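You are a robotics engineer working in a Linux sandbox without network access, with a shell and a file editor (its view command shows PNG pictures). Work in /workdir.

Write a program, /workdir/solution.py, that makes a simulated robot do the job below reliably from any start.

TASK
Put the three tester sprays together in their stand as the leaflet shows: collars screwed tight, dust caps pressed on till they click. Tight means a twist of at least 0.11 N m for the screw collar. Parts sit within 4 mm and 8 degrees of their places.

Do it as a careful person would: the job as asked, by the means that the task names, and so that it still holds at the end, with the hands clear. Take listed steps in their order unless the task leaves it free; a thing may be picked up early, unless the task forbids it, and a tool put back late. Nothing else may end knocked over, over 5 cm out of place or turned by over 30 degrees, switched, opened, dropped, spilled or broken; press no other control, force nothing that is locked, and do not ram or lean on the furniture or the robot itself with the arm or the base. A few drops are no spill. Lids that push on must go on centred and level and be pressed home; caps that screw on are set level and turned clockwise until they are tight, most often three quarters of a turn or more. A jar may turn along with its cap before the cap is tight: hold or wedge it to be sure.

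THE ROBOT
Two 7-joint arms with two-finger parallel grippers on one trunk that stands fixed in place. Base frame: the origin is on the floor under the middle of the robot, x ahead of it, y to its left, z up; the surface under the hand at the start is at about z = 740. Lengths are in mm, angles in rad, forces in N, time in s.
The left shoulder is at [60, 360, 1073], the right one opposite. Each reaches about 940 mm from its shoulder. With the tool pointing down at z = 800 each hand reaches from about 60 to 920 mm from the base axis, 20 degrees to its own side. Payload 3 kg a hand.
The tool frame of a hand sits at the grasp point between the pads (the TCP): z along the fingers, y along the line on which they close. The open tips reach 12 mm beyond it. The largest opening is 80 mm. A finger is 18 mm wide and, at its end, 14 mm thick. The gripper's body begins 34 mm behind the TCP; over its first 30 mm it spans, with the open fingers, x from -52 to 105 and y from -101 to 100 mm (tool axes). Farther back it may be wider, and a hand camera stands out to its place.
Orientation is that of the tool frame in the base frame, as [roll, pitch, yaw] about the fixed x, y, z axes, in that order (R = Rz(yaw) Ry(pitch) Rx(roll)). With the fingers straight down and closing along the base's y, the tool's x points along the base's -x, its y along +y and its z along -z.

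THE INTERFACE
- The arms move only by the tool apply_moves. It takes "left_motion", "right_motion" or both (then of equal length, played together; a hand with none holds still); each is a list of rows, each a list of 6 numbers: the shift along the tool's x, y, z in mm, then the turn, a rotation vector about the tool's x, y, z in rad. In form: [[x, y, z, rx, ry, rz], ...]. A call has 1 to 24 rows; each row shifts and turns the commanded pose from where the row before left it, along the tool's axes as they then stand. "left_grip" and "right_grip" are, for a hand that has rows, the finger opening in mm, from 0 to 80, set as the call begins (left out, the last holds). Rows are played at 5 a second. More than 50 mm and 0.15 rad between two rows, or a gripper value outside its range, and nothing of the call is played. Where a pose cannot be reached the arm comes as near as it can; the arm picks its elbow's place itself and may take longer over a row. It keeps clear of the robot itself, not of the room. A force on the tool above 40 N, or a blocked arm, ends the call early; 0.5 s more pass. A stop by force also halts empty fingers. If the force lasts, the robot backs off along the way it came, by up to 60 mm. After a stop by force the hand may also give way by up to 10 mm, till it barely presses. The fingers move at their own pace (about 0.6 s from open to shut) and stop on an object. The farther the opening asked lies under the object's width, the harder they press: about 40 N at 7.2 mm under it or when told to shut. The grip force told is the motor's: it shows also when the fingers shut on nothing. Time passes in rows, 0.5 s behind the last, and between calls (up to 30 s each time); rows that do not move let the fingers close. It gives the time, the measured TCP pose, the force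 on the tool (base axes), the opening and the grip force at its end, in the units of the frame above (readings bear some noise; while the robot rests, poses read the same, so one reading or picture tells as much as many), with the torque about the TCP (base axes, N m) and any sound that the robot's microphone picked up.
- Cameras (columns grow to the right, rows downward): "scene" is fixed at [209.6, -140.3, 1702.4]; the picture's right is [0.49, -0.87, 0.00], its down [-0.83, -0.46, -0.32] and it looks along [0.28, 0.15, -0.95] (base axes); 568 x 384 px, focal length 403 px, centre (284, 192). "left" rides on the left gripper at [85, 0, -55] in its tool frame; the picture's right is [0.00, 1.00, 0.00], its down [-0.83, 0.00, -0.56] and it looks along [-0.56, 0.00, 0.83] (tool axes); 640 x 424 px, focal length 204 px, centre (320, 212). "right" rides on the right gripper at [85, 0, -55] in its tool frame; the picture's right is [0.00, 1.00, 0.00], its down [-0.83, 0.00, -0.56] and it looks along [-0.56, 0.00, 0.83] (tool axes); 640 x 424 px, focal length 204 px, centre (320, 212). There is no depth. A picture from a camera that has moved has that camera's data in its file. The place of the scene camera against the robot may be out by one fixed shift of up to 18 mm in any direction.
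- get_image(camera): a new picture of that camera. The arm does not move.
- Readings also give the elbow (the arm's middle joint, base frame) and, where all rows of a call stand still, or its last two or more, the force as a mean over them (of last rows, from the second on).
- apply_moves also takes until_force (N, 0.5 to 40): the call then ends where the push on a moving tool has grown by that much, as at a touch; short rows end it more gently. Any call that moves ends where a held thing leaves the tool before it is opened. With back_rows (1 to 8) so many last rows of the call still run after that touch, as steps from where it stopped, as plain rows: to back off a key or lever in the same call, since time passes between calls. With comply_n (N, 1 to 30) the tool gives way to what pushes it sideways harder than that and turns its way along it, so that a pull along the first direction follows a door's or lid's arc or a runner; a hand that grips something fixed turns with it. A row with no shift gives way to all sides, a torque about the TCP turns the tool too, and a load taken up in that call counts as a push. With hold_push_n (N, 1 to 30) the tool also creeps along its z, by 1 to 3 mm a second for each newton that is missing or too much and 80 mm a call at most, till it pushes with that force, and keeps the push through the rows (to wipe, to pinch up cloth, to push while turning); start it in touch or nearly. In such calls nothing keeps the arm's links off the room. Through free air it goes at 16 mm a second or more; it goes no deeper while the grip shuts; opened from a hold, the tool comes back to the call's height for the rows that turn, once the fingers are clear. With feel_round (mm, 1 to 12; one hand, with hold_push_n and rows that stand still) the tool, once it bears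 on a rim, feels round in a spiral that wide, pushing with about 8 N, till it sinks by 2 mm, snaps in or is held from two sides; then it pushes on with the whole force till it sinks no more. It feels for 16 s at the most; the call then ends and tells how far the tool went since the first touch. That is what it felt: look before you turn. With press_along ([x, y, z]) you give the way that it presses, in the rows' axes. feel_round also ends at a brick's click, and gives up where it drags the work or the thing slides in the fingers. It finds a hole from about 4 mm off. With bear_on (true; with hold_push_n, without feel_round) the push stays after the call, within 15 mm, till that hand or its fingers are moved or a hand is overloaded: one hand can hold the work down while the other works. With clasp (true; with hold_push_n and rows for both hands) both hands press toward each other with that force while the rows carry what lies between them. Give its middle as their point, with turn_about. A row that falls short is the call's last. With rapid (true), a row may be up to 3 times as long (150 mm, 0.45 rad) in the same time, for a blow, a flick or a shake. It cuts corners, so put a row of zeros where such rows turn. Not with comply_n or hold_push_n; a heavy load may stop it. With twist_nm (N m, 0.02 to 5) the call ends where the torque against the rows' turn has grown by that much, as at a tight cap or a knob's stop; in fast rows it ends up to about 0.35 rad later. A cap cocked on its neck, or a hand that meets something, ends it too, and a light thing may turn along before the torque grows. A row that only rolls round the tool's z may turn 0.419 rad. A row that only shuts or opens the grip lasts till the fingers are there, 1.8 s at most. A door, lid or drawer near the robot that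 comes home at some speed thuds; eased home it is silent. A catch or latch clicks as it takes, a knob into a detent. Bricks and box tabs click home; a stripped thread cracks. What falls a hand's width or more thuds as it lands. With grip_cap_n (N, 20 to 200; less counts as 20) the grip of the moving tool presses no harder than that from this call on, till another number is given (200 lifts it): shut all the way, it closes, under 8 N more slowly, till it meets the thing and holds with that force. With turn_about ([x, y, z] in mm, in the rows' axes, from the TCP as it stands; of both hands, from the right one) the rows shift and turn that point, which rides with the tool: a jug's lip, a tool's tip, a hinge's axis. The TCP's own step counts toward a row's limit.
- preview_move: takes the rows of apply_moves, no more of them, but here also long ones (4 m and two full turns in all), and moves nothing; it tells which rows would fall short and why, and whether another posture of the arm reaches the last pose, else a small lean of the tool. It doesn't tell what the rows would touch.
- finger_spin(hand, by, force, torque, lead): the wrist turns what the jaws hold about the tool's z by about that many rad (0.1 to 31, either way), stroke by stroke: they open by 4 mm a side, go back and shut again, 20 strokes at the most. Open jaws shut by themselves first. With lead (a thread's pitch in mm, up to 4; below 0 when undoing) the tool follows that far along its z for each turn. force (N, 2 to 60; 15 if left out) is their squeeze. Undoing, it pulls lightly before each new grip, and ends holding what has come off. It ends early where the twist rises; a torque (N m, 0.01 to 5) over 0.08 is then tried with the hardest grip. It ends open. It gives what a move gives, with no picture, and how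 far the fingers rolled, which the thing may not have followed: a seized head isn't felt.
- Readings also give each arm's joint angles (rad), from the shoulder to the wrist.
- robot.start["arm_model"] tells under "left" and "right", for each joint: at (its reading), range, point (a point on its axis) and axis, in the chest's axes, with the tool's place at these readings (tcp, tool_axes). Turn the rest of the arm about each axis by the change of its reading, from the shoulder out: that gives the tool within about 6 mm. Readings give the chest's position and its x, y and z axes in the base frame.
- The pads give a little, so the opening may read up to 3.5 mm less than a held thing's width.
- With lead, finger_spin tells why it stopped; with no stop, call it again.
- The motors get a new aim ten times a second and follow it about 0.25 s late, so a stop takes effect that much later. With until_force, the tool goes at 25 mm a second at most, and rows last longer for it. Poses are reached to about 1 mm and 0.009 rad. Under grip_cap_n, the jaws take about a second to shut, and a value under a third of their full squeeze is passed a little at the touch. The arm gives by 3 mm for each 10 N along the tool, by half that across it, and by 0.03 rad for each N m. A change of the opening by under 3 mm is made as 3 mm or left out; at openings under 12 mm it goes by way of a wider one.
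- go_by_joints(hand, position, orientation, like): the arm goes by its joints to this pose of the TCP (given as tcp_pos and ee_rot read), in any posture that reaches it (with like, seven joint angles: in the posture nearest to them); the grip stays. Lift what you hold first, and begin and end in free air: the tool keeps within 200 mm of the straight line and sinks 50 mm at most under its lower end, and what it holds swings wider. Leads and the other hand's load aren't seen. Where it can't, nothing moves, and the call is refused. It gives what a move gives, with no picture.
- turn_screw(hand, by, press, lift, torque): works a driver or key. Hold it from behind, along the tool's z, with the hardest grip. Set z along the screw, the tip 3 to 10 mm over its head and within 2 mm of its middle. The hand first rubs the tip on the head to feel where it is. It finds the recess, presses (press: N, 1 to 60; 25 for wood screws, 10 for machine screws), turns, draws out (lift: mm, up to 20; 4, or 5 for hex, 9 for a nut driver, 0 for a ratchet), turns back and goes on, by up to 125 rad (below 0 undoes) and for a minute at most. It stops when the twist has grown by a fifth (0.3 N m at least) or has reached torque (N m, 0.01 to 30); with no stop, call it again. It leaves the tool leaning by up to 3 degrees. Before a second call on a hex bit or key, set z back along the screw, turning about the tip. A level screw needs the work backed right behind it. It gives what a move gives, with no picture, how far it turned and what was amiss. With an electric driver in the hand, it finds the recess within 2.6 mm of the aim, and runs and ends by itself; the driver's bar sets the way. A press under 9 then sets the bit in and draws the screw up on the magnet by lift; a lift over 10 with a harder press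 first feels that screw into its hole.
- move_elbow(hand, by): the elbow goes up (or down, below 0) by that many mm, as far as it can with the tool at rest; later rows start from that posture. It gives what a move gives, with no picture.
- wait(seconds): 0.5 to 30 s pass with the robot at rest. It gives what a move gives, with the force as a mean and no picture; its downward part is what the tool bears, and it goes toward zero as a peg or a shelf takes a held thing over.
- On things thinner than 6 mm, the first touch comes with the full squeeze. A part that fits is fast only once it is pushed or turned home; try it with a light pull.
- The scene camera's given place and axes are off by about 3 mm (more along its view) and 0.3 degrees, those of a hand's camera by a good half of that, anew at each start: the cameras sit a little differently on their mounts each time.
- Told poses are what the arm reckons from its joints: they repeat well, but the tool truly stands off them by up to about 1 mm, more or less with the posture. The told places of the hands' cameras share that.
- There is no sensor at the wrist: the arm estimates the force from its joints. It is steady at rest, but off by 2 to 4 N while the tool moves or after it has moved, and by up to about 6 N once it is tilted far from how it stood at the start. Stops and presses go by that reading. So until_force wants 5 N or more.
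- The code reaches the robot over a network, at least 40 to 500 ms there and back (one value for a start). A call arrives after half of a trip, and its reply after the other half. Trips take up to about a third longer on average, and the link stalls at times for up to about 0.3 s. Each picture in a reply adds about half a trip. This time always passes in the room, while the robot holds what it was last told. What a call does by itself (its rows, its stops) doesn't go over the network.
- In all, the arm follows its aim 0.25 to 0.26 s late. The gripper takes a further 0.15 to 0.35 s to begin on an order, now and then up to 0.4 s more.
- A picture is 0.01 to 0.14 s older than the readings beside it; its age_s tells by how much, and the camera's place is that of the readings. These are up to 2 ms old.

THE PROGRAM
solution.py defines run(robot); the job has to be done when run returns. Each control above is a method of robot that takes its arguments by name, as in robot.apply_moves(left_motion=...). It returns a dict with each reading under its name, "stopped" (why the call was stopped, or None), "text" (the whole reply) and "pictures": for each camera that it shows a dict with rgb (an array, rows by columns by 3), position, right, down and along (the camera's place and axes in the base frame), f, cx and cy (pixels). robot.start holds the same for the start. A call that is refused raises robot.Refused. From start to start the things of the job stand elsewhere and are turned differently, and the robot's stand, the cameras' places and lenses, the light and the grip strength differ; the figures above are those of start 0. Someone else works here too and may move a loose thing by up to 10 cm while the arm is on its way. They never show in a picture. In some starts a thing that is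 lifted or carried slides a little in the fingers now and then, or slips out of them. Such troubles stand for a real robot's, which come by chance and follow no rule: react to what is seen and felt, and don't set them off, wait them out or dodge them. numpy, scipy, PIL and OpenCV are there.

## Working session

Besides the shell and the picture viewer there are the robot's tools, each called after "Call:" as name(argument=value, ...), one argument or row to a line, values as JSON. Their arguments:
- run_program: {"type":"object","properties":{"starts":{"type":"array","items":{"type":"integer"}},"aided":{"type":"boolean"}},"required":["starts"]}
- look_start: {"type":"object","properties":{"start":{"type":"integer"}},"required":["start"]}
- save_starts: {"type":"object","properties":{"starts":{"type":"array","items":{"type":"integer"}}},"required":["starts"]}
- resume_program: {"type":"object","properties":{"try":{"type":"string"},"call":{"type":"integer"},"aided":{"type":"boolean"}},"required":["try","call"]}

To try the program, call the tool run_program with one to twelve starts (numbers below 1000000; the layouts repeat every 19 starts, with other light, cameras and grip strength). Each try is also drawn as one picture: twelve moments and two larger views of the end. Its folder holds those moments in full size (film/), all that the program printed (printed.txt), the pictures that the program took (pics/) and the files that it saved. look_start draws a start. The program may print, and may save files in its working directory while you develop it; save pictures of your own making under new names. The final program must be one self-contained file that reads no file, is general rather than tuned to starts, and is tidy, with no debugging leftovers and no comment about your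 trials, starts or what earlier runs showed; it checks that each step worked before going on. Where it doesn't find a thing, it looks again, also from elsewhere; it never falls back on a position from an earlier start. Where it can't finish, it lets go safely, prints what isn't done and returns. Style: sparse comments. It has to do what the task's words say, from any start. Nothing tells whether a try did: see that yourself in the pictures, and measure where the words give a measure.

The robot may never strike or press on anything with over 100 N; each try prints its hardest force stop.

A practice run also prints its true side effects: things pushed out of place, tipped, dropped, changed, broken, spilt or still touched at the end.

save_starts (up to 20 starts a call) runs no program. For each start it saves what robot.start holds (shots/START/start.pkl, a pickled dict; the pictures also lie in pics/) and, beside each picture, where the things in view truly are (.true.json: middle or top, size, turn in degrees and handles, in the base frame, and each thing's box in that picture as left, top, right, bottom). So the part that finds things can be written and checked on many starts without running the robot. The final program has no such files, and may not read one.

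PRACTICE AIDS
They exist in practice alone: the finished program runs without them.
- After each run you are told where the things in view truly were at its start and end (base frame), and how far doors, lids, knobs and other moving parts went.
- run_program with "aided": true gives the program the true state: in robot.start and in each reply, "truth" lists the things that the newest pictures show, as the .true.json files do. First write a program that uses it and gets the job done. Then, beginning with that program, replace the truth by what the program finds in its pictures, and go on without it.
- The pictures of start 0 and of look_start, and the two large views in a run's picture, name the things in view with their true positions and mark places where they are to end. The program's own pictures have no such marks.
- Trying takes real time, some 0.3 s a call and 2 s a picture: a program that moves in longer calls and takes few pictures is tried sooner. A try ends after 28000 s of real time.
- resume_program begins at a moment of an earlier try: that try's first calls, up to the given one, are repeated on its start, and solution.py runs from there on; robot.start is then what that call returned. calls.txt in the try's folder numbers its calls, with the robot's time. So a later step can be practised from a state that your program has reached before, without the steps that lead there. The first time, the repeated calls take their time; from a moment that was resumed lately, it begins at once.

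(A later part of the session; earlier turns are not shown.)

```bash
cd /workdir && cat src/f_job.py | head -420
```

```text
# ---------------------------------------------------------------- the job

HIGH = TABLE + 305
PITCH = 3.0 / (2 * math.pi)
WIND = 0.25
REPEATS = 4
WANTED = {**dict.fromkeys(COLOURS, 1), 'pump holder': 1, 'stand': 1, 'sign': 1, 'leaflet': 2, 'cap': 3, 'collar': 3,
          'pump': 3}
SUPPORTS = {'pump': COLOURS, 'collar': COLOURS, 'cap': ('collar',)}


class Job:
    def __init__(self, robot):
        self.arms = [Arm(robot, 'right'), Arm(robot, 'left')]
        self.scene = Scene(self.arms)
        self.errand, self.blocked = None, None
        self.doubted, self.silent = set(), set()
        # Things that may have fallen, each with the pictures that show it since.
        self.astray = {}

    # -- getting about

    def held(self):
        return [t for arm in self.arms if arm.grasp for t in (arm.grasp.thing, *self.scene.riders(arm.grasp.thing))]

    def standing(self):
        held = self.held()
        return [thing for thing in self.scene.things if thing not in held]

    def route(self, arm, goal, grip=None):
        """Goes up, across at the lowest height that is clear, and down."""
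        cloud = self.scene.cloud(self.held())
        cloud = cloud[cloud[:, 2] > TABLE + 30]
        start, opening = arm.aim, max(arm.opening, grip or 0)
        if len(start.at_height(0).steps_to(goal.at_height(0), 14, 0.1)) < 2:
            return arm.move(goal, stride=25, rest=2, grip=grip)

        def clear(pose):
            load = arm.grasp and arm.grasp.load_at(pose.pos, pose.axes)
            return gaps(arm, pose, opening, cloud).min() > 14 and \
                (not load or load.pos[2] > TABLE + 45 and load_gap(load.copy(load.pos - 10 * UP), cloud) > 9)

        lowest = max(min(start.pos[2], goal.pos[2]), TABLE + 90) if self.scene.things else HIGH
        for height in np.arange(lowest, max(lowest, HIGH + 30) + 1, 12):
            over = [pose.at_height(max(height, pose.pos[2])) for pose in (start, goal)]
            if all(clear(pose) for pose in over[0].steps_to(over[1], 20, 0.2)):
                break
        if grip and gaps(arm, start, opening, cloud).min() < 8:
            arm.move(over[0])
        arm.move(*over, goal, rest=2, grip=grip)

    def park(self, arm):
        if not arm.parked:
            self.route(arm, Pose((330, arm.sign * 580, 1080), arm.sign * 0.5))
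            arm.parked = True

    def travel(self, arm, goal, grip=None):
        for other in self.arms:
            if other is not arm:
                self.park(other)
        arm.parked = False
        self.route(arm, goal, grip)

    def look_from(self, arm, pose, grip=None):
        self.travel(arm, pose, grip)
        return arm.look()

    def hover(self, arm, pose):
        """The pose raised by up to 45 mm, as far as the arm reaches."""
        raised = [pose.shifted(more * UP) for more in (45, 30, 15)]
        return next((high for high in raised if arm.reaches(high, 15)), raised[-1])

    def vantage(self, arm, pose):
        """A pose over the given one that is headed across it, as one heading leaves distances along it unsure."""
        cloud = self.scene.cloud(self.held())
        side = 1 if pose.yaw < arm.bearing(pose.pos) + 0.4 else -1
        for swing, more in itertools.product(side * np.array([1.4, -1.4, 0.9, -0.9]), range(15, 140, 30)):
            turned = Pose(pose.pos + more * UP, pose.yaw + swing, pose.pitch * bool(arm.grasp))
            if arm.reaches(turned, 15) and gaps(arm, turned, 80, cloud).min() > 14 and arm.swings(turned, pose):
                return turned
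        return self.hover(arm, pose)

    # -- looking

    def look_around(self, lookouts):
        views = []
        for arm in sorted(self.arms, key=lambda arm: arm.parked):
            taken = [self.look_from(arm, Pose((x, arm.sign * y, HIGH), arm.sign * yaw), None if arm.grasp else 80)
                     for x, y, yaw in lookouts]
            if not arm.mount.any() and not arm.grasp:
                mount = calibrate(taken)
                arm.mount = arm.mount if mount is None else mount
                for view in taken:
                    view.remount(arm.mount)
            views += taken
        return views

    def survey(self):
        """Finds everything; looks again from other places for what doesn't show."""
        views = []
        for lookouts in (((400, 170, 0), (660, 170, 0), (560, 0, -1.05)), ((640, 300, -0.9), (720, 60, 0), (480, 20, 0.7))):
            views += self.look_around(lookouts)
            missing = self.take_stock(views)
            if not missing:
                break
        self.scene.clutter = find_clutter(views, self.standing())
        # A thing that merely doesn't show now is looked for again when its turn comes.
        for kind in missing:
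            things = self.scene.all(kind)
            if len(things) < WANTED[kind] or any(self.astray.get(thing) == [] for thing in things):
                raise Trouble(f'a {kind} was not found')

    def take_stock(self, views):
        missing = []
        for kind, count in WANTED.items():
            lost = [thing for thing in self.standing() if thing.kind == kind and kind != 'leaflet'
                    and not thing.seated and not self.recognise(thing, views)]
            known = [thing for thing in self.standing() if thing not in lost and thing.base not in lost]
            new = count - len(self.scene.all(kind))
            if new:
                found = search(kind, new, views, known, ((650, 1100), (-300, 800)) if kind == 'leaflet' else BENCH)
                missing += [kind] * (new - len(found)) * (kind != 'leaflet')
                for thing in found:
                    self.add(thing)
                known += found
            for thing in lost:
                if self.find_again(thing, views, known):
                    known.append(thing)
                else:
                    missing.append(kind)
        return missing

    def recognise(self, thing, views):
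        """Finds a known thing where it was last, or else in a seat or hole that it may have fallen into."""
        scene = self.scene
        if thing.kind == 'pump' and thing.base:
            return True
        places = [thing] * (thing not in self.astray) + scene.open_seats(thing.kind)
        for place in places + scene.open_holes() * (thing.kind == 'pump'):
            seen = self.locate(thing, views, moves_of(place) + shifts(0.3 * UP), place)
            if seen:
                self.shift(thing, seen)
                thing.base = thing.base if place.seated else place.base
                scene.settle(thing)
                self.astray.pop(thing, None)
                return True
        return False

    def find_again(self, thing, views, known):
        """Searches the whole table for a thing that has been moved or has fallen."""
        if thing.kind not in BULKS:
            self.astray.pop(thing, None)
        found = thing.kind in PATTERNS and thing not in self.astray and search(thing.kind, 1, views, known)
        seen = found[0] if found else thing.kind in BULKS and search_fallen(thing.kind, views, known)
        if seen:
            self.shift(thing, seen)
            self.doubted.discard(thing)
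            if not found:
                self.astray[thing] = views
        return bool(seen)

    def examine(self, thing):
        """Sees from close by, and from two sides, how a thing has come to rest."""
        views = self.astray.pop(thing)
        middle, cloud = thing.world(BULKS[thing.kind][0] * UP), self.scene.cloud()
        arm = self.arms[int(middle[1] > 0)]
        for rise, back in itertools.product(range(80, 220, 15), (0, 50, 100, 150)):
            yaw = arm.bearing(middle) / 2
            over = Pose(middle + spin(yaw) @ [-back, 0, rise], yaw, back / 300)
            if arm.reaches(over, 15) and gaps(arm, over, 80, cloud).min() > 14:
                views = views + [self.look_from(arm, pose, 80) for pose in (self.vantage(arm, over), over)]
                seen = search_fallen(thing.kind, views, [other for other in self.standing() if other is not thing], thing)
                if not seen:
                    raise Trouble(f'the {thing.kind} does not show from close by')
                self.shift(thing, seen)
                return self.scene.settle(thing)

    def add(self, thing):
        scene = self.scene
        scene.things.append(thing)
        if thing.kind == 'pump holder':
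            thing.axes = spin(wrap(thing.yaw + math.pi / 2, math.pi) - math.pi / 2)
            scene.things += scene.open_holes()
        if thing.kind == 'sign':
            thing.base = Thing('sign holder', thing.pos - 10 * UP, thing.yaw)
            scene.things.append(thing.base)
            scene.homes['sign holder'] = thing.base.copy()

    def shift(self, thing, to):
        """Notes that the thing, with all that rides on it, stands elsewhere."""
        if thing.kind in ('pump holder', 'sign'):
            to = to.copy(yaw=thing.yaw + wrap(to.yaw - thing.yaw, math.pi))
        if thing.kind == 'sign' and thing.base and not thing.seated:
            self.scene.relocate(thing.base, to.copy(to.pos - 10 * UP))
        self.scene.relocate(thing, to)

    def locate(self, thing, views, moves, place=None, latest=0.0):
        """The thing as the pictures show it near its known place, or near the one given; else None."""
        place = place or thing
        trial = place.copy()
        match = fit(trial, views, [other for other in self.standing() if other is not thing], moves)
        if match.points < 20 or match.share < 0.4 or match.latest < latest or norm(trial.pos - place.pos) > 14:
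            return None
        return trial if place.fallen else trial.copy([*trial.pos[:2], place.pos[2]], trial.yaw)

    def sight(self, thing, views, surely=False):
        """Refines where the thing stands. surely: it can't have gone, even if it doesn't show."""
        across = abs(views[0].hand.axes[:, 1] @ views[-1].hand.axes[:, 1]) < 0.7
        moves = moves_of(thing) + shifts((2 if across else 0.3) * UP)
        if not across and views[-1].hand.axes[2, 2] > -0.5:
            moves = sideways(views[-1])
        seen = self.locate(thing, views, moves, latest=0.3)
        if seen:
            self.shift(thing, seen)
        elif not surely:
            raise Trouble(f'the {thing.kind} is not where it was')

    def review(self, view):
        """Checks that the loose things near the hand still stand where they were seen."""
        things = self.standing()
        for thing in things:
            if not thing.base and thing not in self.doubted and norm(thing.pos - view.hand.pos) < 330:
                shown, share = view.presence(thing, things)
                if shown > 40 and share < 0.15:
                    self.doubted.add(thing)
                    raise Trouble(f'the {thing.kind} seems to have moved')

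    def check_stand(self):
        """Looks whether the caps and the sign still stand in their places."""
        arm = min(self.arms, key=lambda arm: arm.parked)
        front = self.scene.one('stand').pos + [-70, 0, 230]
        view = self.look_from(arm, Pose(front, arm.bearing(front) / 2), 80)
        for thing in self.scene.all('cap', 'sign'):
            shown, _ = view.presence(thing, self.standing())
            if shown > 40 and thing not in self.doubted and not self.locate(thing, [view], SLIDE):
                self.doubted.add(thing)
                thing.base = None
                raise Trouble(f'the {thing.kind} seems to have left its place')

    def check_grasp(self, arm, view):
        """Sees how the load sits in the fingers, in which it may have slid."""
        grasp, held, (x, y, z) = arm.grasp, view.load, view.hand.axes.T
        if not arm.holds():
            raise Trouble(f'the {held.kind} has left the hand')
        if held.kind == 'sign' or grasp.thing.fallen:
            return
        moves, trials = shifts(1.5 * z), []
        if held.kind != 'pump':
            moves += shifts(0.5 * x) + turns((0.015 if PARTS[held.kind].symmetry else 0.003) * y)
        for slide in range(0, 21, 5):
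            view.carry(held.copy(held.pos - slide * UP))
            match = fit(view.load, [view], [], moves, about=view.load.local(view.hand.pos))
            trials.append((match.merit * (1 if slide else 2.5), match, view.load))
        _, match, load = max(trials, key=lambda trial: trial[0])
        unsure = 8 if held.kind == 'pump' else 3.5 if PARTS[held.kind].symmetry else 0
        if match.points > 30 and match.share > 0.4 and norm(load.pos - held.pos) > unsure:
            arm.grasp = Grasp(grasp.thing, view.hand.pos, view.hand.axes, load)
            if abs(arm.grasp.pitch - grasp.pitch) < 0.06:
                arm.grasp.pitch = grasp.pitch
        view.carry(arm.grasp.load_at(view.hand.pos, view.hand.axes))

    # -- handling

    def grip(self, plan):
        arm, thing, part = plan.arm, plan.thing, PARTS[plan.thing.kind]
        line = plan.pick.axes[:, 1] @ thing.axes
        twist, clearance = heading(line), 55 if thing.fallen else part.height - part.grasp + 21
        hold = thing.local(plan.pick.pos)

        def pose(rise):
            yaw = plan.pick.yaw + wrap(heading(thing.axes @ line) - plan.pick.yaw)
            return Pose([*thing.world(hold)[:2], plan.pick.pos[2] + rise], yaw, plan.pick.pitch)

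        views = [self.look_from(arm, self.vantage(arm, pose(clearance)), open_width(thing, twist))]
        self.sight(thing, views)
        self.review(views[0])
        views.append(self.look_from(arm, pose(clearance)))
        self.sight(thing, views)
        arm.trim(pose(clearance), within=1.3)
        if arm.lower(arm.pos[2] - pose(0).pos[2], 8):
            raise Trouble(f'the hand touched something on its way down to the {thing.kind}')
        arm.set_grip(0)
        if not part.fills(arm.opening, twist):
            self.astray[thing] = []
            raise Trouble(f'the fingers missed the {thing.kind}')
        arm.grasp = Grasp(thing, arm.pos, arm.axes)
        arm.grasp.foot[1] = 0
        if part.symmetry == math.pi:
            arm.grasp.twist = wrap(round(arm.grasp.twist / (math.pi / 2)) * math.pi / 2)

    def pick(self, plan):
        arm, thing = plan.arm, plan.thing
        self.grip(plan)
        self.errand, thing.base, thing.fast = plan, None, False
        arm.move(arm.aim.shifted((120 if thing.kind == 'pump' and not thing.fallen else 30) * UP), stride=20)

    def sight_goal(self, goal, views):
        """Where the load's foot is to go, by what it is to stand on."""
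        if not goal.seated:
            return goal
        self.sight(self.scene.one('stand'), views)
        goal = self.scene.seat(goal.kind, goal.index)
        for under in self.scene.stack(goal.pos):
            if under.kind in SUPPORTS.get(goal.kind, ()):
                if len(views) > 1:
                    self.sight(under, views, surely=True)
                goal.pos[:2] = under.pos[:2]
        return goal

    def place(self, plan):
        """Brings the load to its goal and sets it down."""
        arm, thing, goal, part = plan.arm, plan.thing, plan.goal, PARTS[plan.thing.kind]
        if thing.fallen and not goal.seated:
            return self.set_down(arm, plan.place)
        goal = self.scene.seat(thing.kind, goal.index) if goal.seated else goal
        yaw = self.scene.plan_place(arm, goal)
        if yaw is None:
            raise Trouble(f'there is no room to set the {thing.kind} down')
        twist, stroke = yaw - goal.yaw, part.stroke if goal.seated else 20
        lead = goal.axes @ [0, -25, 0] * (thing.kind == 'sign')

        def pose(offset):
            return arm.grasp.pose_for(goal.pos + offset, yaw + wrap(goal.yaw + twist - yaw))

        snug = goal.seated and thing.kind in SUPPORTS
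        views = [self.look_from(arm, (self.vantage if snug else self.hover)(arm, pose(lead + stroke * UP)))]
        self.check_grasp(arm, views[0])
        goal = self.sight_goal(goal, views)
        self.review(views[0])
        views.append(self.look_from(arm, pose(lead + stroke * UP)))
        self.check_grasp(arm, views[1])
        goal = self.sight_goal(goal, views)
        clicks = arm.clicks
        if snug and thing.kind == 'collar':
            pump = next(under for under in self.scene.stack(goal.pos) if under.kind == 'pump')
            head = self.locate(pump, views, SLIDE + shifts(2 * UP)) or goal
            stroke = self.sink(arm, pose([*(head.pos - goal.pos)[:2], 0]), stroke, until=12)
        if goal.seated:
            self.sink(arm, pose(0), stroke)
        elif not arm.lower(stroke + 12, 6, gentle=24):
            raise Trouble(f'the {thing.kind} did not reach the table')
        thing.pos[2], thing.axes = goal.pos[2], goal.axes
        if snug and thing.kind == 'collar':
            self.screw(arm)
        else:
            self.let_go(arm)
            thing.fast = arm.clicks > clicks
        if not thing.fast:
            view = arm.look()
            if not self.locate(thing, [view], sideways(view)):
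                self.astray[thing] = []
                raise Trouble(f'the {thing.kind} is not where it was set down')
        self.scene.settle(thing)

    def sink(self, arm, seated, rise, until=None):
        """Lowers the load home, or until it is that far over it.

        Where it stops on a rim, lifts it and tries the likeliest other spot."""
        kind = arm.grasp.thing.kind
        foot, part = arm.grasp.foot, PARTS[kind]
        offsets = np.c_[spots(*[np.linspace(-5, 5, 41) * part.slack] * 2), np.zeros(41 ** 2)]
        spread = (np.linalg.norm(offsets, axis=1) / part.slack) ** 2
        fresh = np.exp(-spread / 2) + 0.04 * np.exp(-spread / 12)
        belief, rim, drift = fresh, None, np.zeros(3)
        for _ in range(4 if kind in COLOURS else 24):
            best = offsets[cv2.GaussianBlur(belief.reshape(41, 41), (0, 0), 2.5).argmax()]
            arm.trim(seated.shifted(best - drift + rise * UP), foot, within=max(0.35, part.slack / 3))
            touched = arm.lower(rise - until, 6, gentle=12) if until else arm.lower(rise + 10, 6, gentle=19)
            at = arm.pos + arm.axes @ foot - seated.pos - seated.axes @ foot
            if not touched if until else touched and at[2] < part.play:
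                return at[2]
            if not touched:
                break
            if rim is None or abs(at[2] - rim) > 3:
                belief, rim = fresh, at[2]
            belief = belief * (1 - 0.9 * np.exp(-(np.linalg.norm((offsets - at)[:, :2], axis=1) / part.slack) ** 4))
            drift = (drift + 0.5 * (at - best) * [1, 1, 0]).clip(-1.5, 1.5)
            rise = at[2] + 3 if at[2] < 60 else part.stroke
            arm.move(arm.aim.shifted((rise - at[2] + 0.5) * UP))
        if kind in COLOURS:
            # The rim has swung it in the fingers by now.
            self.set_down(arm, self.scene.bare_pose(arm))
        raise Trouble(f'the {kind} did not reach its place')

    def set_down(self, arm, pose):
        """Lowers the load onto the table at about that pose, to be looked at afresh."""
        thing = arm.grasp.thing
        if norm((pose.pos - arm.aim.pos)[:2]) > 3:
            self.travel(arm, pose.shifted(30 * UP))
        arm.lower(arm.pos[2] - pose.pos[2] + 30, 6, gentle=45)
        self.scene.relocate(thing, arm.grasp.load_at(arm.pos, arm.axes))
        self.astray[thing] = []
        self.let_go(arm)

    def let_go(self, arm):
        grasp, thing = arm.grasp, arm.grasp.thing
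        part, load = PARTS[thing.kind], grasp.load_at(arm.pos, arm.axes)
        if not thing.fallen:
            self.scene.relocate(thing, thing.copy([*load.pos[:2], thing.pos[2]], load.yaw))
        arm.grasp = None
        arm.set_grip(free_width(thing, grasp.twist))
        arm.move(arm.aim.shifted((part.height - part.grasp + 34) * UP), stride=20, rest=2)

    def screw(self, arm):
        """Turns the held collar clockwise, stroke by stroke, until it is tight, and lets go."""
        grasp, collar, start = arm.grasp, arm.grasp.thing, arm.pose
        top = self.scene.seat('collar', 0).pos[2]
        turned = (top - collar.pos[2]) / PITCH
        axis = grasp.load_at(start.pos, start.axes).pos + (0.8 + PITCH * turned) * UP
        low, high = self.scene.free_turn(arm, start.shifted(-6 * UP), 44)

        def pose(angle, yaw):
            return grasp.pose_for(axis - PITCH * min(angle, 14) * UP, yaw)

        def stroke(angle):
            poses, done = [], 0
            while done < angle:
                done = min(angle, done + (0.14 if turned + done < 11.6 else 0.06))
```

```bash
cd /workdir && sed -n 420,624p src/f_job.py && cat src/z_dev.py
```

```text
                done = min(angle, done + (0.14 if turned + done < 11.6 else 0.06))
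                poses.append(pose(turned + done, arm.aim.yaw - done))
            return poses

        try:
            for _ in range(12):
                before = arm.aim.yaw
                stopped = arm.follow(stroke(before - low - WIND), twist_nm=0.3)
                turned += before - arm.aim.yaw
                arm.follow(stroke(WIND * bool(stopped)), rest=3)
                turned += WIND * bool(stopped)
                wound = arm.torque
                arm.set_grip(44)
                if wound - arm.torque > 0.17:
                    collar.fast = True
                    # The bottle has wedged in its pocket: turn it straight again.
                    arm.set_grip(0)
                    return arm.move(Pose(arm.aim.pos + 0.5 * UP, arm.aim.yaw + 0.11), rest=1)
                if turned > 20:
                    break
                arm.roll(high)
                arm.trim(pose(turned, high), grasp.foot, within=0.8)
                arm.set_grip(0)
            raise Trouble('the collar does not get tight')
        finally:
            collar.pos[2] = top - min(PITCH * turned, 6)
            self.let_go(arm)

    def tighten(self, collar):
        plan = self.scene.plan(collar, collar)
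        if not plan:
            raise Trouble('no way to reach a loose collar')
        self.grip(plan)
        self.screw(plan.arm)

    def press(self, cap):
        """Presses the cap on with the shut fingertips until it clicks."""
        arm = min(self.arms, key=lambda arm: norm(arm.pos - cap.pos))
        if norm(arm.pos - cap.pos) > 90:
            plan = self.scene.plan(cap, cap)
            if not plan:
                raise Trouble('no way to reach a loose cap')
            arm = plan.arm
            self.sight(cap, [self.look_from(arm, plan.pick.shifted(44 * UP), 40)])
        above, clicks = Pose(cap.pos + 52 * UP, arm.aim.yaw), arm.clicks
        arm.set_grip(0)
        arm.move(above, stride=15, rest=1)
        for force in (18, 28):
            arm.lower(22, force, gentle=18)
            arm.move(above, stride=10)
            cap.fast = arm.clicks > clicks
            if cap.fast:
                return
        self.silent.add(cap)

    def carry(self, plan):
        self.pick(plan)
        self.place(plan)

    def push_sign(self):
        push = self.scene.plan_push()
        if not push:
            return False
        arm, start, end = push
        sign = self.scene.one('sign')
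        views = [self.look_from(arm, start.shifted(70 * UP), 60)]
        self.sight(sign, views)
        if arm.lower(70, 8, gentle=20):
            raise Trouble('the hand touched something behind the sign')
        arm.follow(start.steps_to(end, 3, 0.04), until_force=10)
        arm.move(arm.aim.shifted(spin(end.yaw) @ [4, 0, 0]), rest=1)
        arm.move(arm.aim.shifted(70 * UP), stride=20, rest=2)
        self.shift(sign, sign.copy(sign.pos + end.pos - start.pos + spin(start.yaw) @ [6, 0, 0], sign.yaw + end.yaw - start.yaw))
        self.sight(sign, [arm.look()])
        return True

    # -- what comes next

    def free(self, thing):
        """Moves the thing to an easy place, or first the pump holder out of its way; tells whether it could."""
        scene = self.scene
        plan = scene.plan_aside(thing)
        if (not plan or plan.cost > 1.5 * EASY) and 'pump holder' not in scene.homes:
            room = scene.plan_room(thing)
            if room:
                scene.homes['pump holder'], self.blocked = room.thing.copy(), thing
                plan = room
        if plan:
            self.carry(plan)
        return bool(plan)

    def next_parts(self):
        """The parts that the leaflet calls for now, each with its seat."""
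        scene = self.scene
        bottles = sorted(scene.loose(*COLOURS), key=lambda bottle: (bottle.fallen, -bottle.pos[0]))
        if bottles:
            return [(bottle, scene.seat(bottle.kind, COLOURS.index(bottle.kind))) for bottle in bottles[:1]]
        for kind in ('pump', 'collar', 'cap'):
            if scene.loose(kind):
                return [(thing, scene.open_seats(kind)[0]) for thing in scene.loose(kind)]
        return [(sign, scene.seat('sign', 0)) for sign in scene.loose('sign')]

    def step(self):
        """Does the next thing; tells whether there was any left."""
        scene = self.scene
        if self.held():
            self.place(self.errand)
            return True
        for thing in scene.all('collar', 'cap'):
            if thing.seated and not thing.fast and thing not in self.silent:
                (self.tighten if thing.kind == 'collar' else self.press)(thing)
                return True
        for thing in scene.all(*BULKS):
            if thing in self.astray:
                self.examine(thing)
                return True
            if thing.fallen and self.free(thing):
                return True
        if self.blocked:
            thing, self.blocked = self.blocked, None
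            return self.free(thing) or True
        if 'pump holder' in scene.homes:
            plan = scene.plan(scene.one('pump holder'), scene.homes['pump holder'])
            if plan:
                self.carry(plan)
                del scene.homes['pump holder']
                return True
        if scene.loose(*COLOURS):
            if any(scene.awkward(thing) and self.free(thing) for thing in scene.loose('collar', 'cap')):
                return True
        parts = self.next_parts()
        if not parts:
            self.check_stand()
            return False
        plans = [scene.plan(thing, seat) for thing, seat in parts if PARTS[thing.kind].symmetry or not thing.fallen]
        plan = min(filter(None, plans), key=lambda plan: plan.cost, default=None)
        if not plan or plan.cost > 1.5 * EASY:
            thing = plan.thing if plan else parts[0][0]
            if self.push_sign() if thing.kind == 'sign' else thing.kind != 'pump' and not thing.fallen and self.free(thing):
                return True
        if not plan:
            raise Trouble(f'no way to take the {parts[0][0].kind} to its place')
        self.carry(plan)
        return True

    def withdraw(self):
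        """Takes the hands up and clear of whatever they were at."""
        for arm in self.arms:
            if not arm.parked:
                arm.resync()
                arm.follow([])
                grasp = arm.grasp
                if grasp and not arm.holds():
                    self.astray[grasp.thing] = []
                    if arm.opening > 8:
                        # The fingers have caught it by its neck.
                        part, load = PARTS[grasp.thing.kind], grasp.load_at(arm.pos, arm.axes)
                        grasp.foot -= (part.height - part.grasp) * load.axes[:, 2] @ arm.axes
                        self.set_down(arm, self.scene.bare_pose(arm))
                    arm.grasp = None
                if not arm.grasp:
                    arm.set_grip(arm.opening + 12)
                arm.follow(arm.aim.steps_to(arm.aim.shifted(np.clip(HIGH - arm.pos[2], 0, 170) * UP), 20, 1), rest=2)
                arm.resync()

    def work(self):
        """Works through the steps, looking anew after each trouble, until the same one keeps coming."""
        steps, troubles = iter(range(90)), collections.Counter()
        while max(troubles.values(), default=0) < REPEATS and sum(troubles.values()) < 5 * REPEATS:
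            try:
                if troubles:
                    self.withdraw()
                # A load held from the side would swing too wide on the way round the table.
                if not any(arm.grasp and abs(arm.grasp.pitch) > 0.3 for arm in self.arms):
                    self.survey()
                for _ in steps:
                    if not self.step():
                        break
                return
            except Trouble as trouble:
                print(f'Trouble: {trouble}.')
                troubles[str(trouble)] += 1
        self.withdraw()

    def undone(self):
        scene = self.scene
        counts = {kind: count - sum(t.seated and (t.fast or kind not in ('collar', 'cap')) for t in scene.all(kind))
                  for kind, count in WANTED.items() if kind in PARTS and kind != 'pump holder'}
        return [f'{count} x {kind}' for kind, count in counts.items() if count] + \
            ['the pump holder back in its place'] * ('pump holder' in scene.homes)

    def run(self):
        self.work()
        for arm in sorted(self.arms, key=lambda arm: not arm.grasp):
            try:
                if arm.grasp:
                    self.set_down(arm, self.scene.bare_pose(arm))
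                self.park(arm)
            except Trouble as trouble:
                print(f'Trouble: {trouble}.')
        print('Not done: ' + ', '.join(self.undone()) if self.undone() else 'All parts are in place.')


def run(robot):
    Job(robot).run()


# ======== DEV ========
import time as _time, pickle as _pickle, traceback as _tb
_LOG=open('log.txt','w'); _S={'n':0,'t':0.0,'truth':None,'job':None,'t0':_time.time()}
def log(*a):
    f=lambda x: str(np.round(x,1).tolist()).replace(',','') if isinstance(x,np.ndarray) else f'{x:.2f}' if isinstance(x,float) else str(x)
    _LOG.write(f"#{_S['n']} {_S['t']:.0f}s "+' '.join(map(f,a))+'\n'); _LOG.flush()
_KIND={'tester stand':'stand','mist pump':'pump','tester sign':'sign','screw collar':'collar','dust cap':'cap','pump holder':'pump holder'}
def _true(thing):
    best=None
    for t in _S['truth'] or []:
        k=_KIND.get(t['name']) or ('spray bottle' in t['name'] and t['name'].split()[0])
        if k==thing.kind:
            mid=thing.world([0,0,(BULKS[k][1] if k in BULKS else t['size'][2])/2]); d=np.array(t['centre'])-mid
            if best is None or norm(d)<norm(best[0]): best=(d,t)
    if not best: return ''
    return f"TRUE{np.round(best[0],1).tolist()} dyaw {math.degrees(wrap(math.radians(best[1]['yaw'])-thing.yaw,math.pi)):.1f} tilt {best[1].get('tilt')}".replace(',','')
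class _Robot:
    def __init__(s,r): s.r=r; s.start=r.start; s.Refused=r.Refused
    def __getattr__(s,name):
        def call(**k):
            r=getattr(s.r,name)(**k); _S['n']+=1; _S['t']=r.get('time',_S['t'])
            if name=='get_image': _S['truth']=r.get('truth')
            else:
                h='left' if 'left_motion' in k or k.get('hand')=='left' else 'right'
                o={a:b for a,b in k.items() if 'motion' not in a}
                ex=[l for l in r['text'].split('\n') if not l.startswith(('time','left','chest','right','truth','stops so'))]
                o={a.replace(h+'_',''):b for a,b in o.items()}; ex=[l.replace('the force on the tool changed by as much as was asked','TOUCH').split('; the commanded pose now lies')[0] for l in ex]
                if o or ex: log('   ',h[0],len(k.get(h+'_motion',[])),o,np.array(r[h+'_tcp_pos']),'yaw %.3f'%r[h+'_ee_rot'][2],'F',np.array(r[h+'_contact_force']),'Mz',r[h+'_moment'][2],'op',r[h+'_opening'],' | '.join(ex)[:230])
            return r
        return call
_look=Arm.look
def look(self):
    v=_look(self); v.n=_S['n']; j=_S['job']
    _pickle.dump(dict(pic=dict(position=v.told_eye,right=v.told_axes[:,0],down=v.told_axes[:,1],along=v.told_axes[:,2],f=v.focal,cx=v.centre[0],cy=v.centre[1]),side=self.side,pos=self.pos,axes=self.axes,opening=self.opening,mount=self.mount,load=v.load and (v.load.kind,v.load.pos,v.load.axes),things=[(t.kind,t.pos,t.axes) for t in j.standing()],truth=_S['truth']),open(f'look{v.n:03d}.pkl','wb'))
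    return v
Arm.look=look
_fit=fit
def fit(*a,**k):
    r=_fit(*a,**k); _S['fit']=r; return r
_locate=Job.locate
def locate(self,thing,views,*a,**k):
    r=_locate(self,thing,views,*a,**k); t=r or thing
    log('  locate',thing.kind,len(views),bool(r),'n',_S['fit'][0],'sh',_S['fit'][1],_S['fit'][2],'d',(t.pos-thing.pos)[:2],'%.1f'%math.degrees(wrap(t.yaw-thing.yaw)),'at',t.pos,_true(t)); return r
Job.locate=locate
_pres=View.presence
def presence(self,thing,others):
    r=_pres(self,thing,others)
    if r[0]>30 and r[1]<0.55: log('  presence',thing.kind,thing.pos,r[0],float(r[1]))
    return r
View.presence=presence
_cg=Job.check_grasp
def check_grasp(self,arm,view):
    g=arm.grasp; before=_true(view.load); ld=view.load; _cg(self,arm,view); s=arm.grasp
    log('  inhand',g.thing.kind,'n','dfoot',s.foot-g.foot,'dpitch %.1f'%math.degrees(s.pitch-g.pitch),'before',before[:22],'after',_true(view.load))
Job.check_grasp=check_grasp
def _trace(name,desc=lambda *a:''):
    f=getattr(Job,name)
    def g(self,*a,**k):
        log(name.upper(),desc(*a),'real %.0f'%(_time.time()-_S['t0']))
        try: return f(self,*a,**k)
        except Trouble as t: log('TROUBLE in',name,t); raise
    setattr(Job,name,g)
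_trim=Arm.trim
def trim(self,goal,foot=(0,0,0),within=0.5):
    _trim(self,goal,foot,within)
    if within<0.5: log('  trim',goal.pos[:2],'off',(self.pos+self.axes@foot-goal.pos-goal.axes@foot)[:2])
Arm.trim=trim
_sf=search_fallen
def search_fallen(kind,views,known,guess=None):
    t=_sf(kind,views,known,guess); log('  FALLEN',kind,len(views),*([t.pos,'tilt %.0f'%math.degrees(math.acos(np.clip(t.axes[2,2],-1,1))),_true(t)] if t else ['NONE'])); return t
_trace('examine',lambda t:t.kind); _trace('set_down'); _trace('survey'); _trace('tighten'); _trace('withdraw'); _trace('place',lambda p:p.thing.kind); _trace('screw'); _trace('sink'); _trace('press'); _trace('push_sign')
_trace('pick',lambda p:f"{p.thing.kind} {p.arm.side} cost {p.cost:.0f} at {p.thing.pos.round()} yaw {math.degrees(p.pick.yaw):.0f} pitch {math.degrees(p.pick.pitch):.0f} to {p.goal.pos.round()} {'seat' if p.goal.seated else 'spot'}")
REPEATS=3
def _dump(j):
    T=j.scene.things; ix=lambda t: None if t is None else T.index(t)
    th=lambda t: None if t is None else (t.kind,t.pos.tolist(),t.axes.tolist(),ix(t.base),t.index,bool(t.fast),len(t.solids))
    return dict(things=[th(t) for t in T],clutter=j.scene.clutter.astype(np.int16).tolist(),homes={k:th(t) for k,t in j.scene.homes.items()},goal=th(j.errand and j.errand.goal),blocked=ix(j.blocked),
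        arms=[dict(mount=a.mount.tolist(),parked=a.parked,tfc=[x.tolist() for x in a.tool_from_camera],aim=(a.aim.pos.tolist(),a.aim.yaw,a.aim.pitch),shoulder=a.shoulder.tolist(),rr=[float(x) for x in a.roll_range],
        grasp=a.grasp and (ix(a.grasp.thing),a.grasp.foot.tolist(),a.grasp.pitch,a.grasp.twist)) for a in j.arms],n=_S['n'])
def _restore(robot,d):
    def init(a,robot,side):
        e=d['arms'][side=='left']; a.robot,a.side,a.sign=robot,side,1 if side=='left' else -1
        a.shoulder,a.roll_range,a.mount,a.parked,a.clicks,a.grasp=np.array(e['shoulder']),e['rr'],np.array(e['mount']),e['parked'],0,None
        a.tool_from_camera=[np.array(x) for x in e['tfc']]; a.read(robot.start if side+'_tcp_pos' in robot.start else robot.wait(seconds=0.5)); a.aim=Pose(*e['aim']); a.aim_axes=a.aim.axes
    Arm.__init__=init; j=Job(robot); T=j.scene.things
    def mk(e):
        t=Thing(e[0],e[1],axes=np.array(e[2])); t.index,t.fast=e[4],e[5]; t.solids=t.solids[:e[6]]; return t
    T+=[mk(e) for e in d['things']]
    for t,e in zip(T,d['things']): t.base=None if e[3] is None else T[e[3]]
    j.scene.clutter=np.array(d['clutter'],float).reshape(-1,3); j.scene.homes={k:mk(e) for k,e in d['homes'].items()}; j.blocked=None if d['blocked'] is None else T[d['blocked']]
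    if d['goal']: goal=mk(d['goal']); goal.base=None if d['goal'][3] is None else T[d['goal'][3]]
    for a,e in zip(j.arms,d['arms']):
        if e['grasp']: g=a.grasp=Grasp(T[e['grasp'][0]],a.pos,a.axes); g.foot,g.pitch,g.twist=np.array(e['grasp'][1]),*e['grasp'][2:]; j.errand=Plan(0,a,g.thing,goal,None,None)
    _S['n']=d['n']; return j
def _saving(name):
    f=getattr(Job,name)
    def g(self,*a,**k):
        open(f"state{_S['n']:03d}{name[0]}.json",'w').write(__import__('json').dumps(_dump(self),default=float)); return f(self,*a,**k)
    setattr(Job,name,g)
_saving('step'); _saving('withdraw')
RESUME=None
def run(robot):
    robot=_Robot(robot)
    job=_S['job']=_restore(robot,RESUME) if RESUME else Job(robot)
    if RESUME:
        survey=job.survey
        def first():
            job.survey=survey
            if RESUME.get('trouble'): raise Trouble('resumed')
        job.survey=first
    try: job.run()
    except Exception: log(_tb.format_exc()); print(_tb.format_exc().splitlines()[-1][:200])
    log('END real %.0f'%(_time.time()-_S['t0']))
_RNG=np.random.default_rng(0)
def _arm_drop(arm,row):
    """the next moves open the hand at that row"""
    follow=arm.follow; left=[row]
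    def f(poses,rest=0,grip=None,**o):
        if len(poses)+rest<=left[0]: left[0]-=len(poses)+rest+3; return follow(poses,rest,grip,**o)
        del arm.follow; k=max(left[0],0); poses=poses+poses[-1:]*rest
        if k>1: follow(poses[:k-1])
        log('DROP',arm.grasp.thing.kind,arm.pos)
        follow(poses[max(k-1,0):k+3],grip=arm.opening+10); arm.set_grip(0)
        return 'the held thing left the tool'
    arm.follow=f
```

```bash
cd /workdir && cat src/e_plan.py
```

```text
# ---------------------------------------------------------------- planning

def boxes(*rows):
    """Rounded boxes from rows of (x range, y range, z range, rounding)."""
    spans = np.array([row[:3] for row in rows], float)
    rounding = np.array([row[3] for row in rows], float)
    return spans.mean(2), abs(spans[..., 1] - spans[..., 0]) / 2 - rounding[:, None], rounding


def box_gaps(points, shape):
    middles, halves, rounding = shape
    if not len(points):
        return np.full(len(middles), 99.0)
    outside = abs(points[:, None] - middles) - halves
    return (np.linalg.norm(outside.clip(min=0), axis=-1) + outside.max(-1).clip(max=0)).min(0) - rounding


@functools.lru_cache(None)
def hand_boxes(opening):
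    fingers = [((-9.5, 9.5), (side * opening / 2, side * (opening / 2 + thick)), zs, 0)
               for side in (-1, 1) for thick, zs in ((14.3, (-5, 12)), (20, (-14, -5)), (26, (-34, -14)))]
    return boxes(*fingers, ((-21, 21), (-104, 104), (-80, -34), 4), ((-32, 32), (-104, 104), (-110, -70), 8),
                 ((-53, -20), (-17, 17), (-81, -45), 0), ((76, 111), (-17, 17), (-84, -46), 4),
                 ((20, 85), (-8, 8), (-105, -62), 0), ((-32, 32), (-94, 82), (-158, -108), 10),
                 ((-47, 47), (-47, 47), (-270, -108), 28))


FINGER_BOXES = 6


def gaps(arm, pose, opening, cloud):
    """How far each part of the hand and the forearm stays from the cloud and from the table."""
    middles, halves, rounding = shape = hand_boxes(round(opening))
    near = (cloud - pose.pos) @ pose.axes
    near = near[(abs(near - [28, 0, -128]) < [110, 130, 166]).all(1)]
    floor = pose.pos[2] + middles @ pose.axes[2] - halves @ abs(pose.axes[2]) - rounding - TABLE
    floor[:FINGER_BOXES] = 99
    wrist, forearm, _, _ = arm.posture(pose)
    balls = wrist - np.outer([-45, 0, 60, 120, 180], forearm)
    tall = cloud[cloud[:, 2] > balls[:, 2].min() - 90]
    arm_gap = np.linalg.norm(tall[:, None] - balls, axis=-1).min(initial=200) - 56
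    return np.r_[np.minimum(box_gaps(near, shape), floor), min(arm_gap, balls[:, 2].min() - 62 - TABLE)]


def load_gap(load, cloud):
    near = load.local(cloud)
    shape = boxes(*[(*zip(s.points.min(0), s.points.max(0)), 0) for s in load.solids])
    return box_gaps(near[(abs(near) < 170).all(1)], shape).min()


def crowding(gap):
    return 10 * ((1 - gap.clip(max=20) / 20) ** 3).sum()


class Part:
    """How one kind of part is handled. Heights are over its foot.

    stroke: how far over its seat its foot starts; play: how far off the seat's height it may come to rest;
    slack: how far off centre it still goes in."""

    def __init__(self, height, grasp, widths, symmetry, stroke, play, slack, pitches):
        self.height, self.grasp, self.widths, self.symmetry = height, grasp, widths, symmetry
        self.stroke, self.play, self.slack, self.pitches = stroke, play, slack, pitches

    def width(self, twist):
        return self.widths[round(twist / (math.pi / 2)) % len(self.widths)]

    def fills(self, opening, twist):
        return abs(opening - self.width(twist)) < min(4, self.width(twist) / 2)


LEANS = (0, 10, -10, 20, -20, 28, -28)
STEEP_LEANS = LEANS + (-40, -50)
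PARTS = {**{tone: Part(118, 88, (36, 50), math.pi, 36, 12, 2.0, LEANS) for tone in COLOURS},
         'pump': Part(138, 128, (14,), 2 * math.pi, 120, 19, 3.0, LEANS),
         'collar': Part(24, 14, (31,), None, 45, 2.5, 0.75, (0,)),
         'cap': Part(32, 22, (27,), None, 34, 3, 0.85, (0,)),
         'sign': Part(34, 37, (4, 180), math.pi, 18, 4.8, 1.7, (-72, -66, -60)),
         'pump holder': Part(138, 121, (156, 43), math.pi, 20, 4, 3.0, (0, 10, -10))}
SIGN_END = 89.0
# The heights at which a part that lies in a tight place can be taken.
HOLDS = {**dict.fromkeys(COLOURS, (20, 38, 56, 74, 88)), 'pump': (90, 100, 128)}
EASY = 14.0

Plan = collections.namedtuple('Plan', 'cost arm thing goal pick place')


def grasp_pose(thing, yaw, pitch, hold=None):
    pos = thing.world((hold or PARTS[thing.kind].grasp) * UP) + 7 * UP * (thing.fallen and thing.kind in COLOURS)
    pos[2] = max(pos[2], TABLE + 12.4 * math.cos(pitch) + 9.5 * abs(math.sin(pitch)) + 1.6)
    return Pose(pos + spin(yaw) @ [SIGN_END, 0, 0] * (thing.kind == 'sign'), yaw, pitch)


def open_width(thing, twist):
    return PARTS[thing.kind].width(twist) + (14 if thing.kind == 'sign' or thing.fallen else 22)


def free_width(thing, twist):
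    return PARTS[thing.kind].width(twist) + (6 if thing.kind == 'sign' else 9)


def rate_poses(arm, thing, pitch, cloud, placing=False, hold=None):
    """The poses in which the arm can hold the thing where it is, with their costs."""
    kind, part = thing.kind, PARTS[thing.kind]
    count, slant = (4, 0.4) if part.symmetry == math.pi else (36, 0.1)
    cloud = cloud[np.linalg.norm(cloud[:, :2] - thing.pos[:2], axis=1) < 420]
    lift = max(part.stroke + 20, TABLE + 70 - thing.pos[2]) if placing or not thing.fallen else 100
    rated = []
    for twist, laps in itertools.product(np.arange(count) * 2 * math.pi / count, (-1, 0, 1)):
        line = thing.axes @ spin(twist)[:, 1]
        pose = grasp_pose(thing, heading(line) + 2 * math.pi * laps, pitch, hold)
        facing = pose.yaw - arm.bearing(thing.pos)
        top = pose.shifted(lift * UP)
        if abs(line[2]) > slant or abs(facing) > 3.8 or part.width(twist) > 60 or \
                not (arm.reaches(pose) and arm.reaches(top)):
            continue
        gap = gaps(arm, pose, (free_width if placing else open_width)(thing, twist), cloud)
        if placing and kind == 'sign':
            gap[:FINGER_BOXES] += 8
        if gap[:FINGER_BOXES].min() > 1.5 and gap[FINGER_BOXES:].min() > 3.5:
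            stretch = max(0, 60 - arm.posture(top)[2])
            rated.append((crowding(gap) + 0.8 * abs(facing) + 0.06 * stretch, pose))
    return rated


def rate_pitches(grasp):
    """The pitches at which a load can be set down, with their costs.

    A fallen collar or cap need not be quite upright, as it rights itself; at worst it is laid on its side."""
    thing = grasp.thing
    if not thing.fallen or PARTS[thing.kind].symmetry:
        return [(0, round(grasp.pitch, 3))] * (-1.45 < grasp.pitch < 0.9)
    rated = []
    for pitch in np.radians((-60, -50, -35, -20, 0, 20, 28)):
        tilt = abs(wrap(pitch - grasp.pitch))
        if tilt < (0.6 if thing.kind == 'collar' else 0.4):
            rated.append((10 * tilt, pitch))
        elif abs(tilt - math.pi / 2) < 0.37 and -0.9 < pitch < 0.4:
            rated.append((40, pitch))
    return rated


def turned_right(goal, yaw):
    symmetry = PARTS[goal.kind].symmetry
    matters = goal.seated and symmetry or goal.kind == 'pump holder'
    return not matters or abs(wrap(yaw - goal.yaw, symmetry if goal.seated else 2 * math.pi)) < 0.1


def wrong_turn_cost(goal, yaw):
    """A pump's nozzle should face the front if it can; other parts must fit their seats."""
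    return 0 if turned_right(goal, yaw) else 12 if goal.kind == 'pump' else math.inf


class Scene:
    """What is known to stand on the table."""

    def __init__(self, arms):
        self.arms, self.things, self.clutter = arms, [], np.zeros((0, 3))
        # Where the holders stood before the robot moved them.
        self.homes = {}

    def all(self, *kinds):
        return [thing for thing in self.things if thing.kind in kinds]

    def loose(self, *kinds):
        return [thing for thing in self.all(*kinds) if not thing.seated]

    def one(self, kind):
        return self.all(kind)[0]

    def riders(self, thing):
        return [other for other in self.things if other.base is thing]

    def relocate(self, thing, to):
        for rider in self.riders(thing):
            rider.pos, rider.axes = to.world(thing.local(rider.pos)), to.axes @ thing.axes.T @ rider.axes
        thing.pos, thing.axes = to.pos, to.axes

    def cloud(self, without=(), extra=()):
        return np.vstack([self.clutter] + [t.skin() for t in [*self.things, *extra] if t not in without])

    def stack(self, place):
        return [t for t in self.things if t.seated and norm(t.pos[:2] - place[:2]) < 12]

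    def seat(self, kind, index):
        """The part as it is to stand in its place."""
        stand = self.one('stand')
        place = stand.world(SLOT if kind == 'sign' else POCKETS[index] + SEAT_HEIGHTS.get(kind, 0) * UP)
        goal = Thing(kind, place, stand.yaw)
        goal.base, goal.index = stand, index
        return goal

    def open_seats(self, kind):
        """The seats that are ready for a part of the kind."""
        if kind in COLOURS or kind == 'sign':
            return [self.seat(kind, COLOURS.index(kind) if kind in COLOURS else 0)]
        seats = [self.seat(kind, index) for index in range(3)] if kind in SEAT_HEIGHTS else []
        return [seat for seat in seats if len(self.stack(seat.pos)) == 1 + list(SEAT_HEIGHTS).index(kind)]

    def open_holes(self):
        """A pump as it would stand in each empty hole of its holder."""
        holder = self.one('pump holder')
        holes = [Thing('pump', holder.world(place), holder.yaw) for place in RACK]
        for hole in holes:
            hole.base = holder
        return [hole for hole in holes if all(norm(hole.pos - pump.pos) > 9 for pump in self.riders(holder))]

    def settle(self, thing):
        """Notes it if the thing stands in a seat."""
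        for seat in self.open_seats(thing.kind):
            if norm((thing.pos - seat.pos) * [1, 1, 0.4]) < 5 and not thing.fallen:
                for under in self.stack(seat.pos):
                    under.solids = [solid for solid in under.solids if solid.tone != 'mouth']
                thing.base, thing.index = seat.base, seat.index

    def sprays(self):
        return [self.seat(kind, index) for index, tone in enumerate(COLOURS) for kind in (tone, 'collar', 'cap')]

    def plan(self, thing, goal, pitches=None, without=()):
        """The best arm and poses to take the thing to the goal, or None."""
        pitches, best = pitches or (STEEP_LEANS if thing.fallen else PARTS[thing.kind].pitches), None
        without = [thing, *self.riders(thing), *without]
        here, there = self.cloud(without), self.cloud(without + self.stack(goal.pos))
        places = functools.lru_cache(None)(lambda arm, pitch: rate_poses(arm, goal, pitch, there, placing=True))
        for pitch, arm in itertools.product(pitches, self.arms):
            base = 0.2 * abs(pitch - pitches[0]) + 3 * (pitch != pitches[0]) + 1.5 * arm.parked
            if best and base > best.cost:
                continue
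            options = []
            for pick_cost, pick in rate_poses(arm, thing, math.radians(pitch), here):
                grasp = Grasp(thing, pick.pos, pick.axes)
                options += [(base + pick_cost + lean_cost + place_cost + 0.3 * abs(place.yaw - pick.yaw)
                             + wrong_turn_cost(goal, place.yaw + grasp.twist), pick, place)
                            for lean_cost, lean in rate_pitches(grasp) for place_cost, place in places(arm, lean)]
            for cost, pick, place in sorted(options, key=lambda option: option[0])[:30]:
                if cost < (best.cost if best else math.inf) and arm.swings(pick, place):
                    best = Plan(cost, arm, thing, goal, pick, place)
        return best

    def plan_place(self, arm, goal):
        """The best yaw at which the arm can bring what it holds to the goal, or None."""
        grasp = arm.grasp
        cloud = self.cloud([grasp.thing, *self.riders(grasp.thing), *self.stack(goal.pos)])
        rated = [(cost + wrong_turn_cost(goal, pose.yaw + grasp.twist) + 0.3 * abs(pose.yaw - arm.aim.yaw)
                  + 30 * (not arm.swings(arm.aim.shifted(-30 * UP), pose)), pose.yaw)
                 for cost, pose in rate_poses(arm, goal, grasp.pitch, cloud, placing=True)]
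        cost, yaw = min(rated, default=(math.inf, None))
        return yaw if cost < math.inf else None

    def free_turn(self, arm, pose, opening):
        """The widest span of yaws about the pose through which the hand can turn: (lowest, highest)."""
        cloud = self.cloud(self.stack(pose.pos))
        cloud = cloud[np.linalg.norm(cloud - pose.pos, axis=1) < 300]
        ends = []
        for step in (-0.1, 0.1):
            turned = Pose(pose.pos, pose.yaw + step)
            while arm.posture(turned)[3] > 0.25 and gaps(arm, turned, opening, cloud).min() > 3:
                turned = Pose(pose.pos, turned.yaw + step)
            ends.append(turned.yaw - step)
        return ends

    def awkward(self, thing):
        """Whether the thing will be hard to take from straight above once the sprays stand."""
        cloud = self.cloud([thing, *self.loose(*COLOURS)], self.sprays())
        return all(cost > EASY for arm in self.arms for cost, _ in rate_poses(arm, thing, 0, cloud))

    def free_spots(self, thing, count, without=()):
        """The thing as it could stand on bare table near the robot, best first."""
        places = spots(range(300, 640, 15), range(-390, 391, 15))
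        cloud = self.cloud([thing, *without], self.sprays() * (not thing.fallen) + list(self.homes.values()))
        low, tall = (cKDTree(part[:, :2]).query(places)[0] for part in (cloud, cloud[cloud[:, 2] > TABLE + 48]))
        room = np.minimum(low, tall - 45)
        merit = np.where(room > 42, room.clip(max=70), -np.inf) - 0.05 * np.linalg.norm(places - [520, 0], axis=1)
        found = []
        while len(found) < count and merit.max() > -np.inf:
            place = places[merit.argmax()]
            found.append(Thing(thing.kind, [*place, TABLE], heading(thing.axes[:, 1])))
            merit[np.linalg.norm(places - place, axis=1) < 100] = -np.inf
        return found

    def bare_pose(self, arm):
        """The nearest pose in which the arm stands its load on bare table."""
        grasp, here = arm.grasp, arm.aim
        load, cloud = grasp.load_at(here.pos, here.axes), self.cloud([grasp.thing, *self.riders(grasp.thing)])
        places = sorted(self.free_spots(grasp.thing, 5), key=lambda spot: norm(spot.pos - load.pos))
        poses = [grasp.pose_for([*load.pos[:2], TABLE], here.yaw)] + \
            [grasp.pose_for(spot.pos, here.yaw + swing) for spot in places for swing in (0, 0.8, -0.8, 1.6, -1.6)]
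        for pose in poses:
            if arm.reaches(pose) and gaps(arm, pose, arm.opening + 9, cloud).min() > 3 and \
                    load_gap(grasp.load_at(pose.pos, pose.axes), cloud) > 4:
                return pose
        return poses[min(1, len(poses) - 1)]

    def plan_aside(self, thing, without=()):
        """A plan that takes the thing from a tight or distant place to one from which it reaches its seat."""
        if thing.fallen and thing.kind in HOLDS:
            return self.plan_upright(thing, without) or self.plan_lay(thing, without)
        bottle = thing.kind in COLOURS
        seat = self.seat(thing.kind, COLOURS.index(thing.kind) if bottle else 1)
        for spot in self.free_spots(thing, 6):
            onward = self.plan(spot, seat, without=[thing])
            if onward and onward.cost < EASY:
                plan = self.plan(thing, spot, LEANS if bottle else STEEP_LEANS, without)
                if plan or abs(spot.pos[1]) < 150:
                    return plan
        return None

    def plan_upright(self, thing, without=()):
        """A plan that stands a fallen bottle on the table, or a fallen pump in its seat."""
        if thing.kind == 'pump':
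            goals = self.open_seats('pump')[:1]
        else:
            cloud, goals = self.cloud([thing, *without]), self.free_spots(thing, 4, without)
            if not any(rate_poses(arm, thing, math.radians(pitch), cloud) for arm in self.arms for pitch in STEEP_LEANS):
                return None
            goals = [goal.copy(yaw=yaw) for goal in goals for yaw in (0, math.pi / 4)]
        plans = (self.plan(thing, goal, without=without) for goal in goals)
        return next((plan for plan in plans if plan and plan.cost < 3 * EASY), None)

    def plan_lay(self, thing, without=()):
        """A plan that takes a fallen bottle or pump by any hold and lays it where it can be stood up."""
        without = [thing, *without]
        cloud = self.cloud(without)
        picks = [(cost + 0.1 * abs(pitch), arm, pick) for arm in self.arms for pitch in STEEP_LEANS for hold in HOLDS[thing.kind]
                 for cost, pick in rate_poses(arm, thing, math.radians(pitch), cloud, hold=hold)]
        for spot, swing in itertools.product(self.free_spots(thing, 4, without), np.radians((0, 45, -45, 90, -90, 135, -135, 180))):
            for cost, arm, pick in sorted(picks, key=lambda option: option[0])[:12]:
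                grasp = Grasp(thing, pick.pos, pick.axes)
                place = Pose(spot.pos, pick.yaw + swing, wrap(grasp.pitch + math.pi / 2, math.pi))
                load = grasp.load_at(place.pos, place.axes)
                shift = np.r_[(spot.pos - load.skin().mean(0))[:2], TABLE - load.skin()[:, 2].min()]
                place, load = place.shifted(shift), load.copy(load.pos + shift)
                if load_gap(load, cloud) < 12:
                    break
                if arm.reaches(place) and arm.swings(pick, place) and \
                        gaps(arm, place.shifted(2 * UP), 62, cloud).min() > 5:
                    if self.plan_upright(load, without):
                        return Plan(cost, arm, thing, load, pick, place)
                    break
        return None

    def plan_room(self, thing):
        """A plan that sets the pump holder down where it no longer keeps the hand from the thing, or None."""
        holder = self.one('pump holder')
        along = [holder, *self.riders(holder)]
        freed = norm(thing.pos - holder.pos) < 220 and self.plan_aside(thing, along)
        if not freed or freed.cost > (3 if thing.fallen else 2) * EASY:
            return None
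        others = self.cloud(along, [freed.goal])
        for shift in sorted(spots(range(-300, 121, 20), range(-440, 201, 20)), key=norm):
            spot = holder.copy(holder.pos + [*shift, 0])
            if norm(spot.pos - freed.goal.pos) < 190 or load_gap(spot, others) < 12:
                continue
            filled = np.vstack([spot.skin(), spot.skin() + 30 * UP])
            if gaps(freed.arm, freed.pick, 55, filled).min() > 14:
                plan = self.plan(holder, spot)
                if plan and plan.cost < 2 * EASY:
                    return plan
        return None

    def plan_push(self):
        """An arm and two poses that push the sign's holder just far enough from the sprays to take the sign."""
        sign, holder, stand = self.one('sign'), self.one('sign holder'), self.one('stand')
        cloud, home = self.cloud([sign, holder]), self.homes['sign holder']
        ahead = sign.yaw + math.pi / 2 + math.pi * (sign.local(stand.pos)[1] < 0)
        options = itertools.product(range(0, 45, 4), np.radians(range(-24, 25, 6)))
        for shift, swing in sorted(options, key=lambda option: option[0] + 80 * abs(option[1])):
            moved = sign.copy(sign.pos - spin(ahead) @ [shift, 0, 0], sign.yaw + swing)
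            under = holder.copy(holder.pos + moved.pos - sign.pos, holder.yaw + swing)
            if norm(under.pos - home.pos) > 40 or abs(wrap(under.yaw - home.yaw, math.pi)) > 0.43 or \
                    shift < 45 * abs(swing) or load_gap(under, cloud) < 4:
                continue
            plan = self.plan(moved, self.seat('sign', 0), (-72,), [sign, holder])
            if not plan or plan.cost > 17:
                continue
            for pitch, arm in itertools.product(np.radians((0, 10, 20, 28)), self.arms):
                yaw = wrap(ahead)
                tip = Pose((0, 0, 0), yaw, pitch).axes @ [9.5, 0, 12]
                start = Pose(holder.pos + spin(yaw) @ [14, 0, 0] + 13 * UP - tip, yaw, pitch)
                end = Pose(under.pos + spin(yaw + swing) @ ([8, 0, 13] - tip @ spin(yaw)), yaw + swing, pitch)
                if all(arm.reaches(pose) and gaps(arm, pose, 60, cloud)[FINGER_BOXES:].min() > 6 for pose in (start, end)):
                    return arm, start, end
        return None
```

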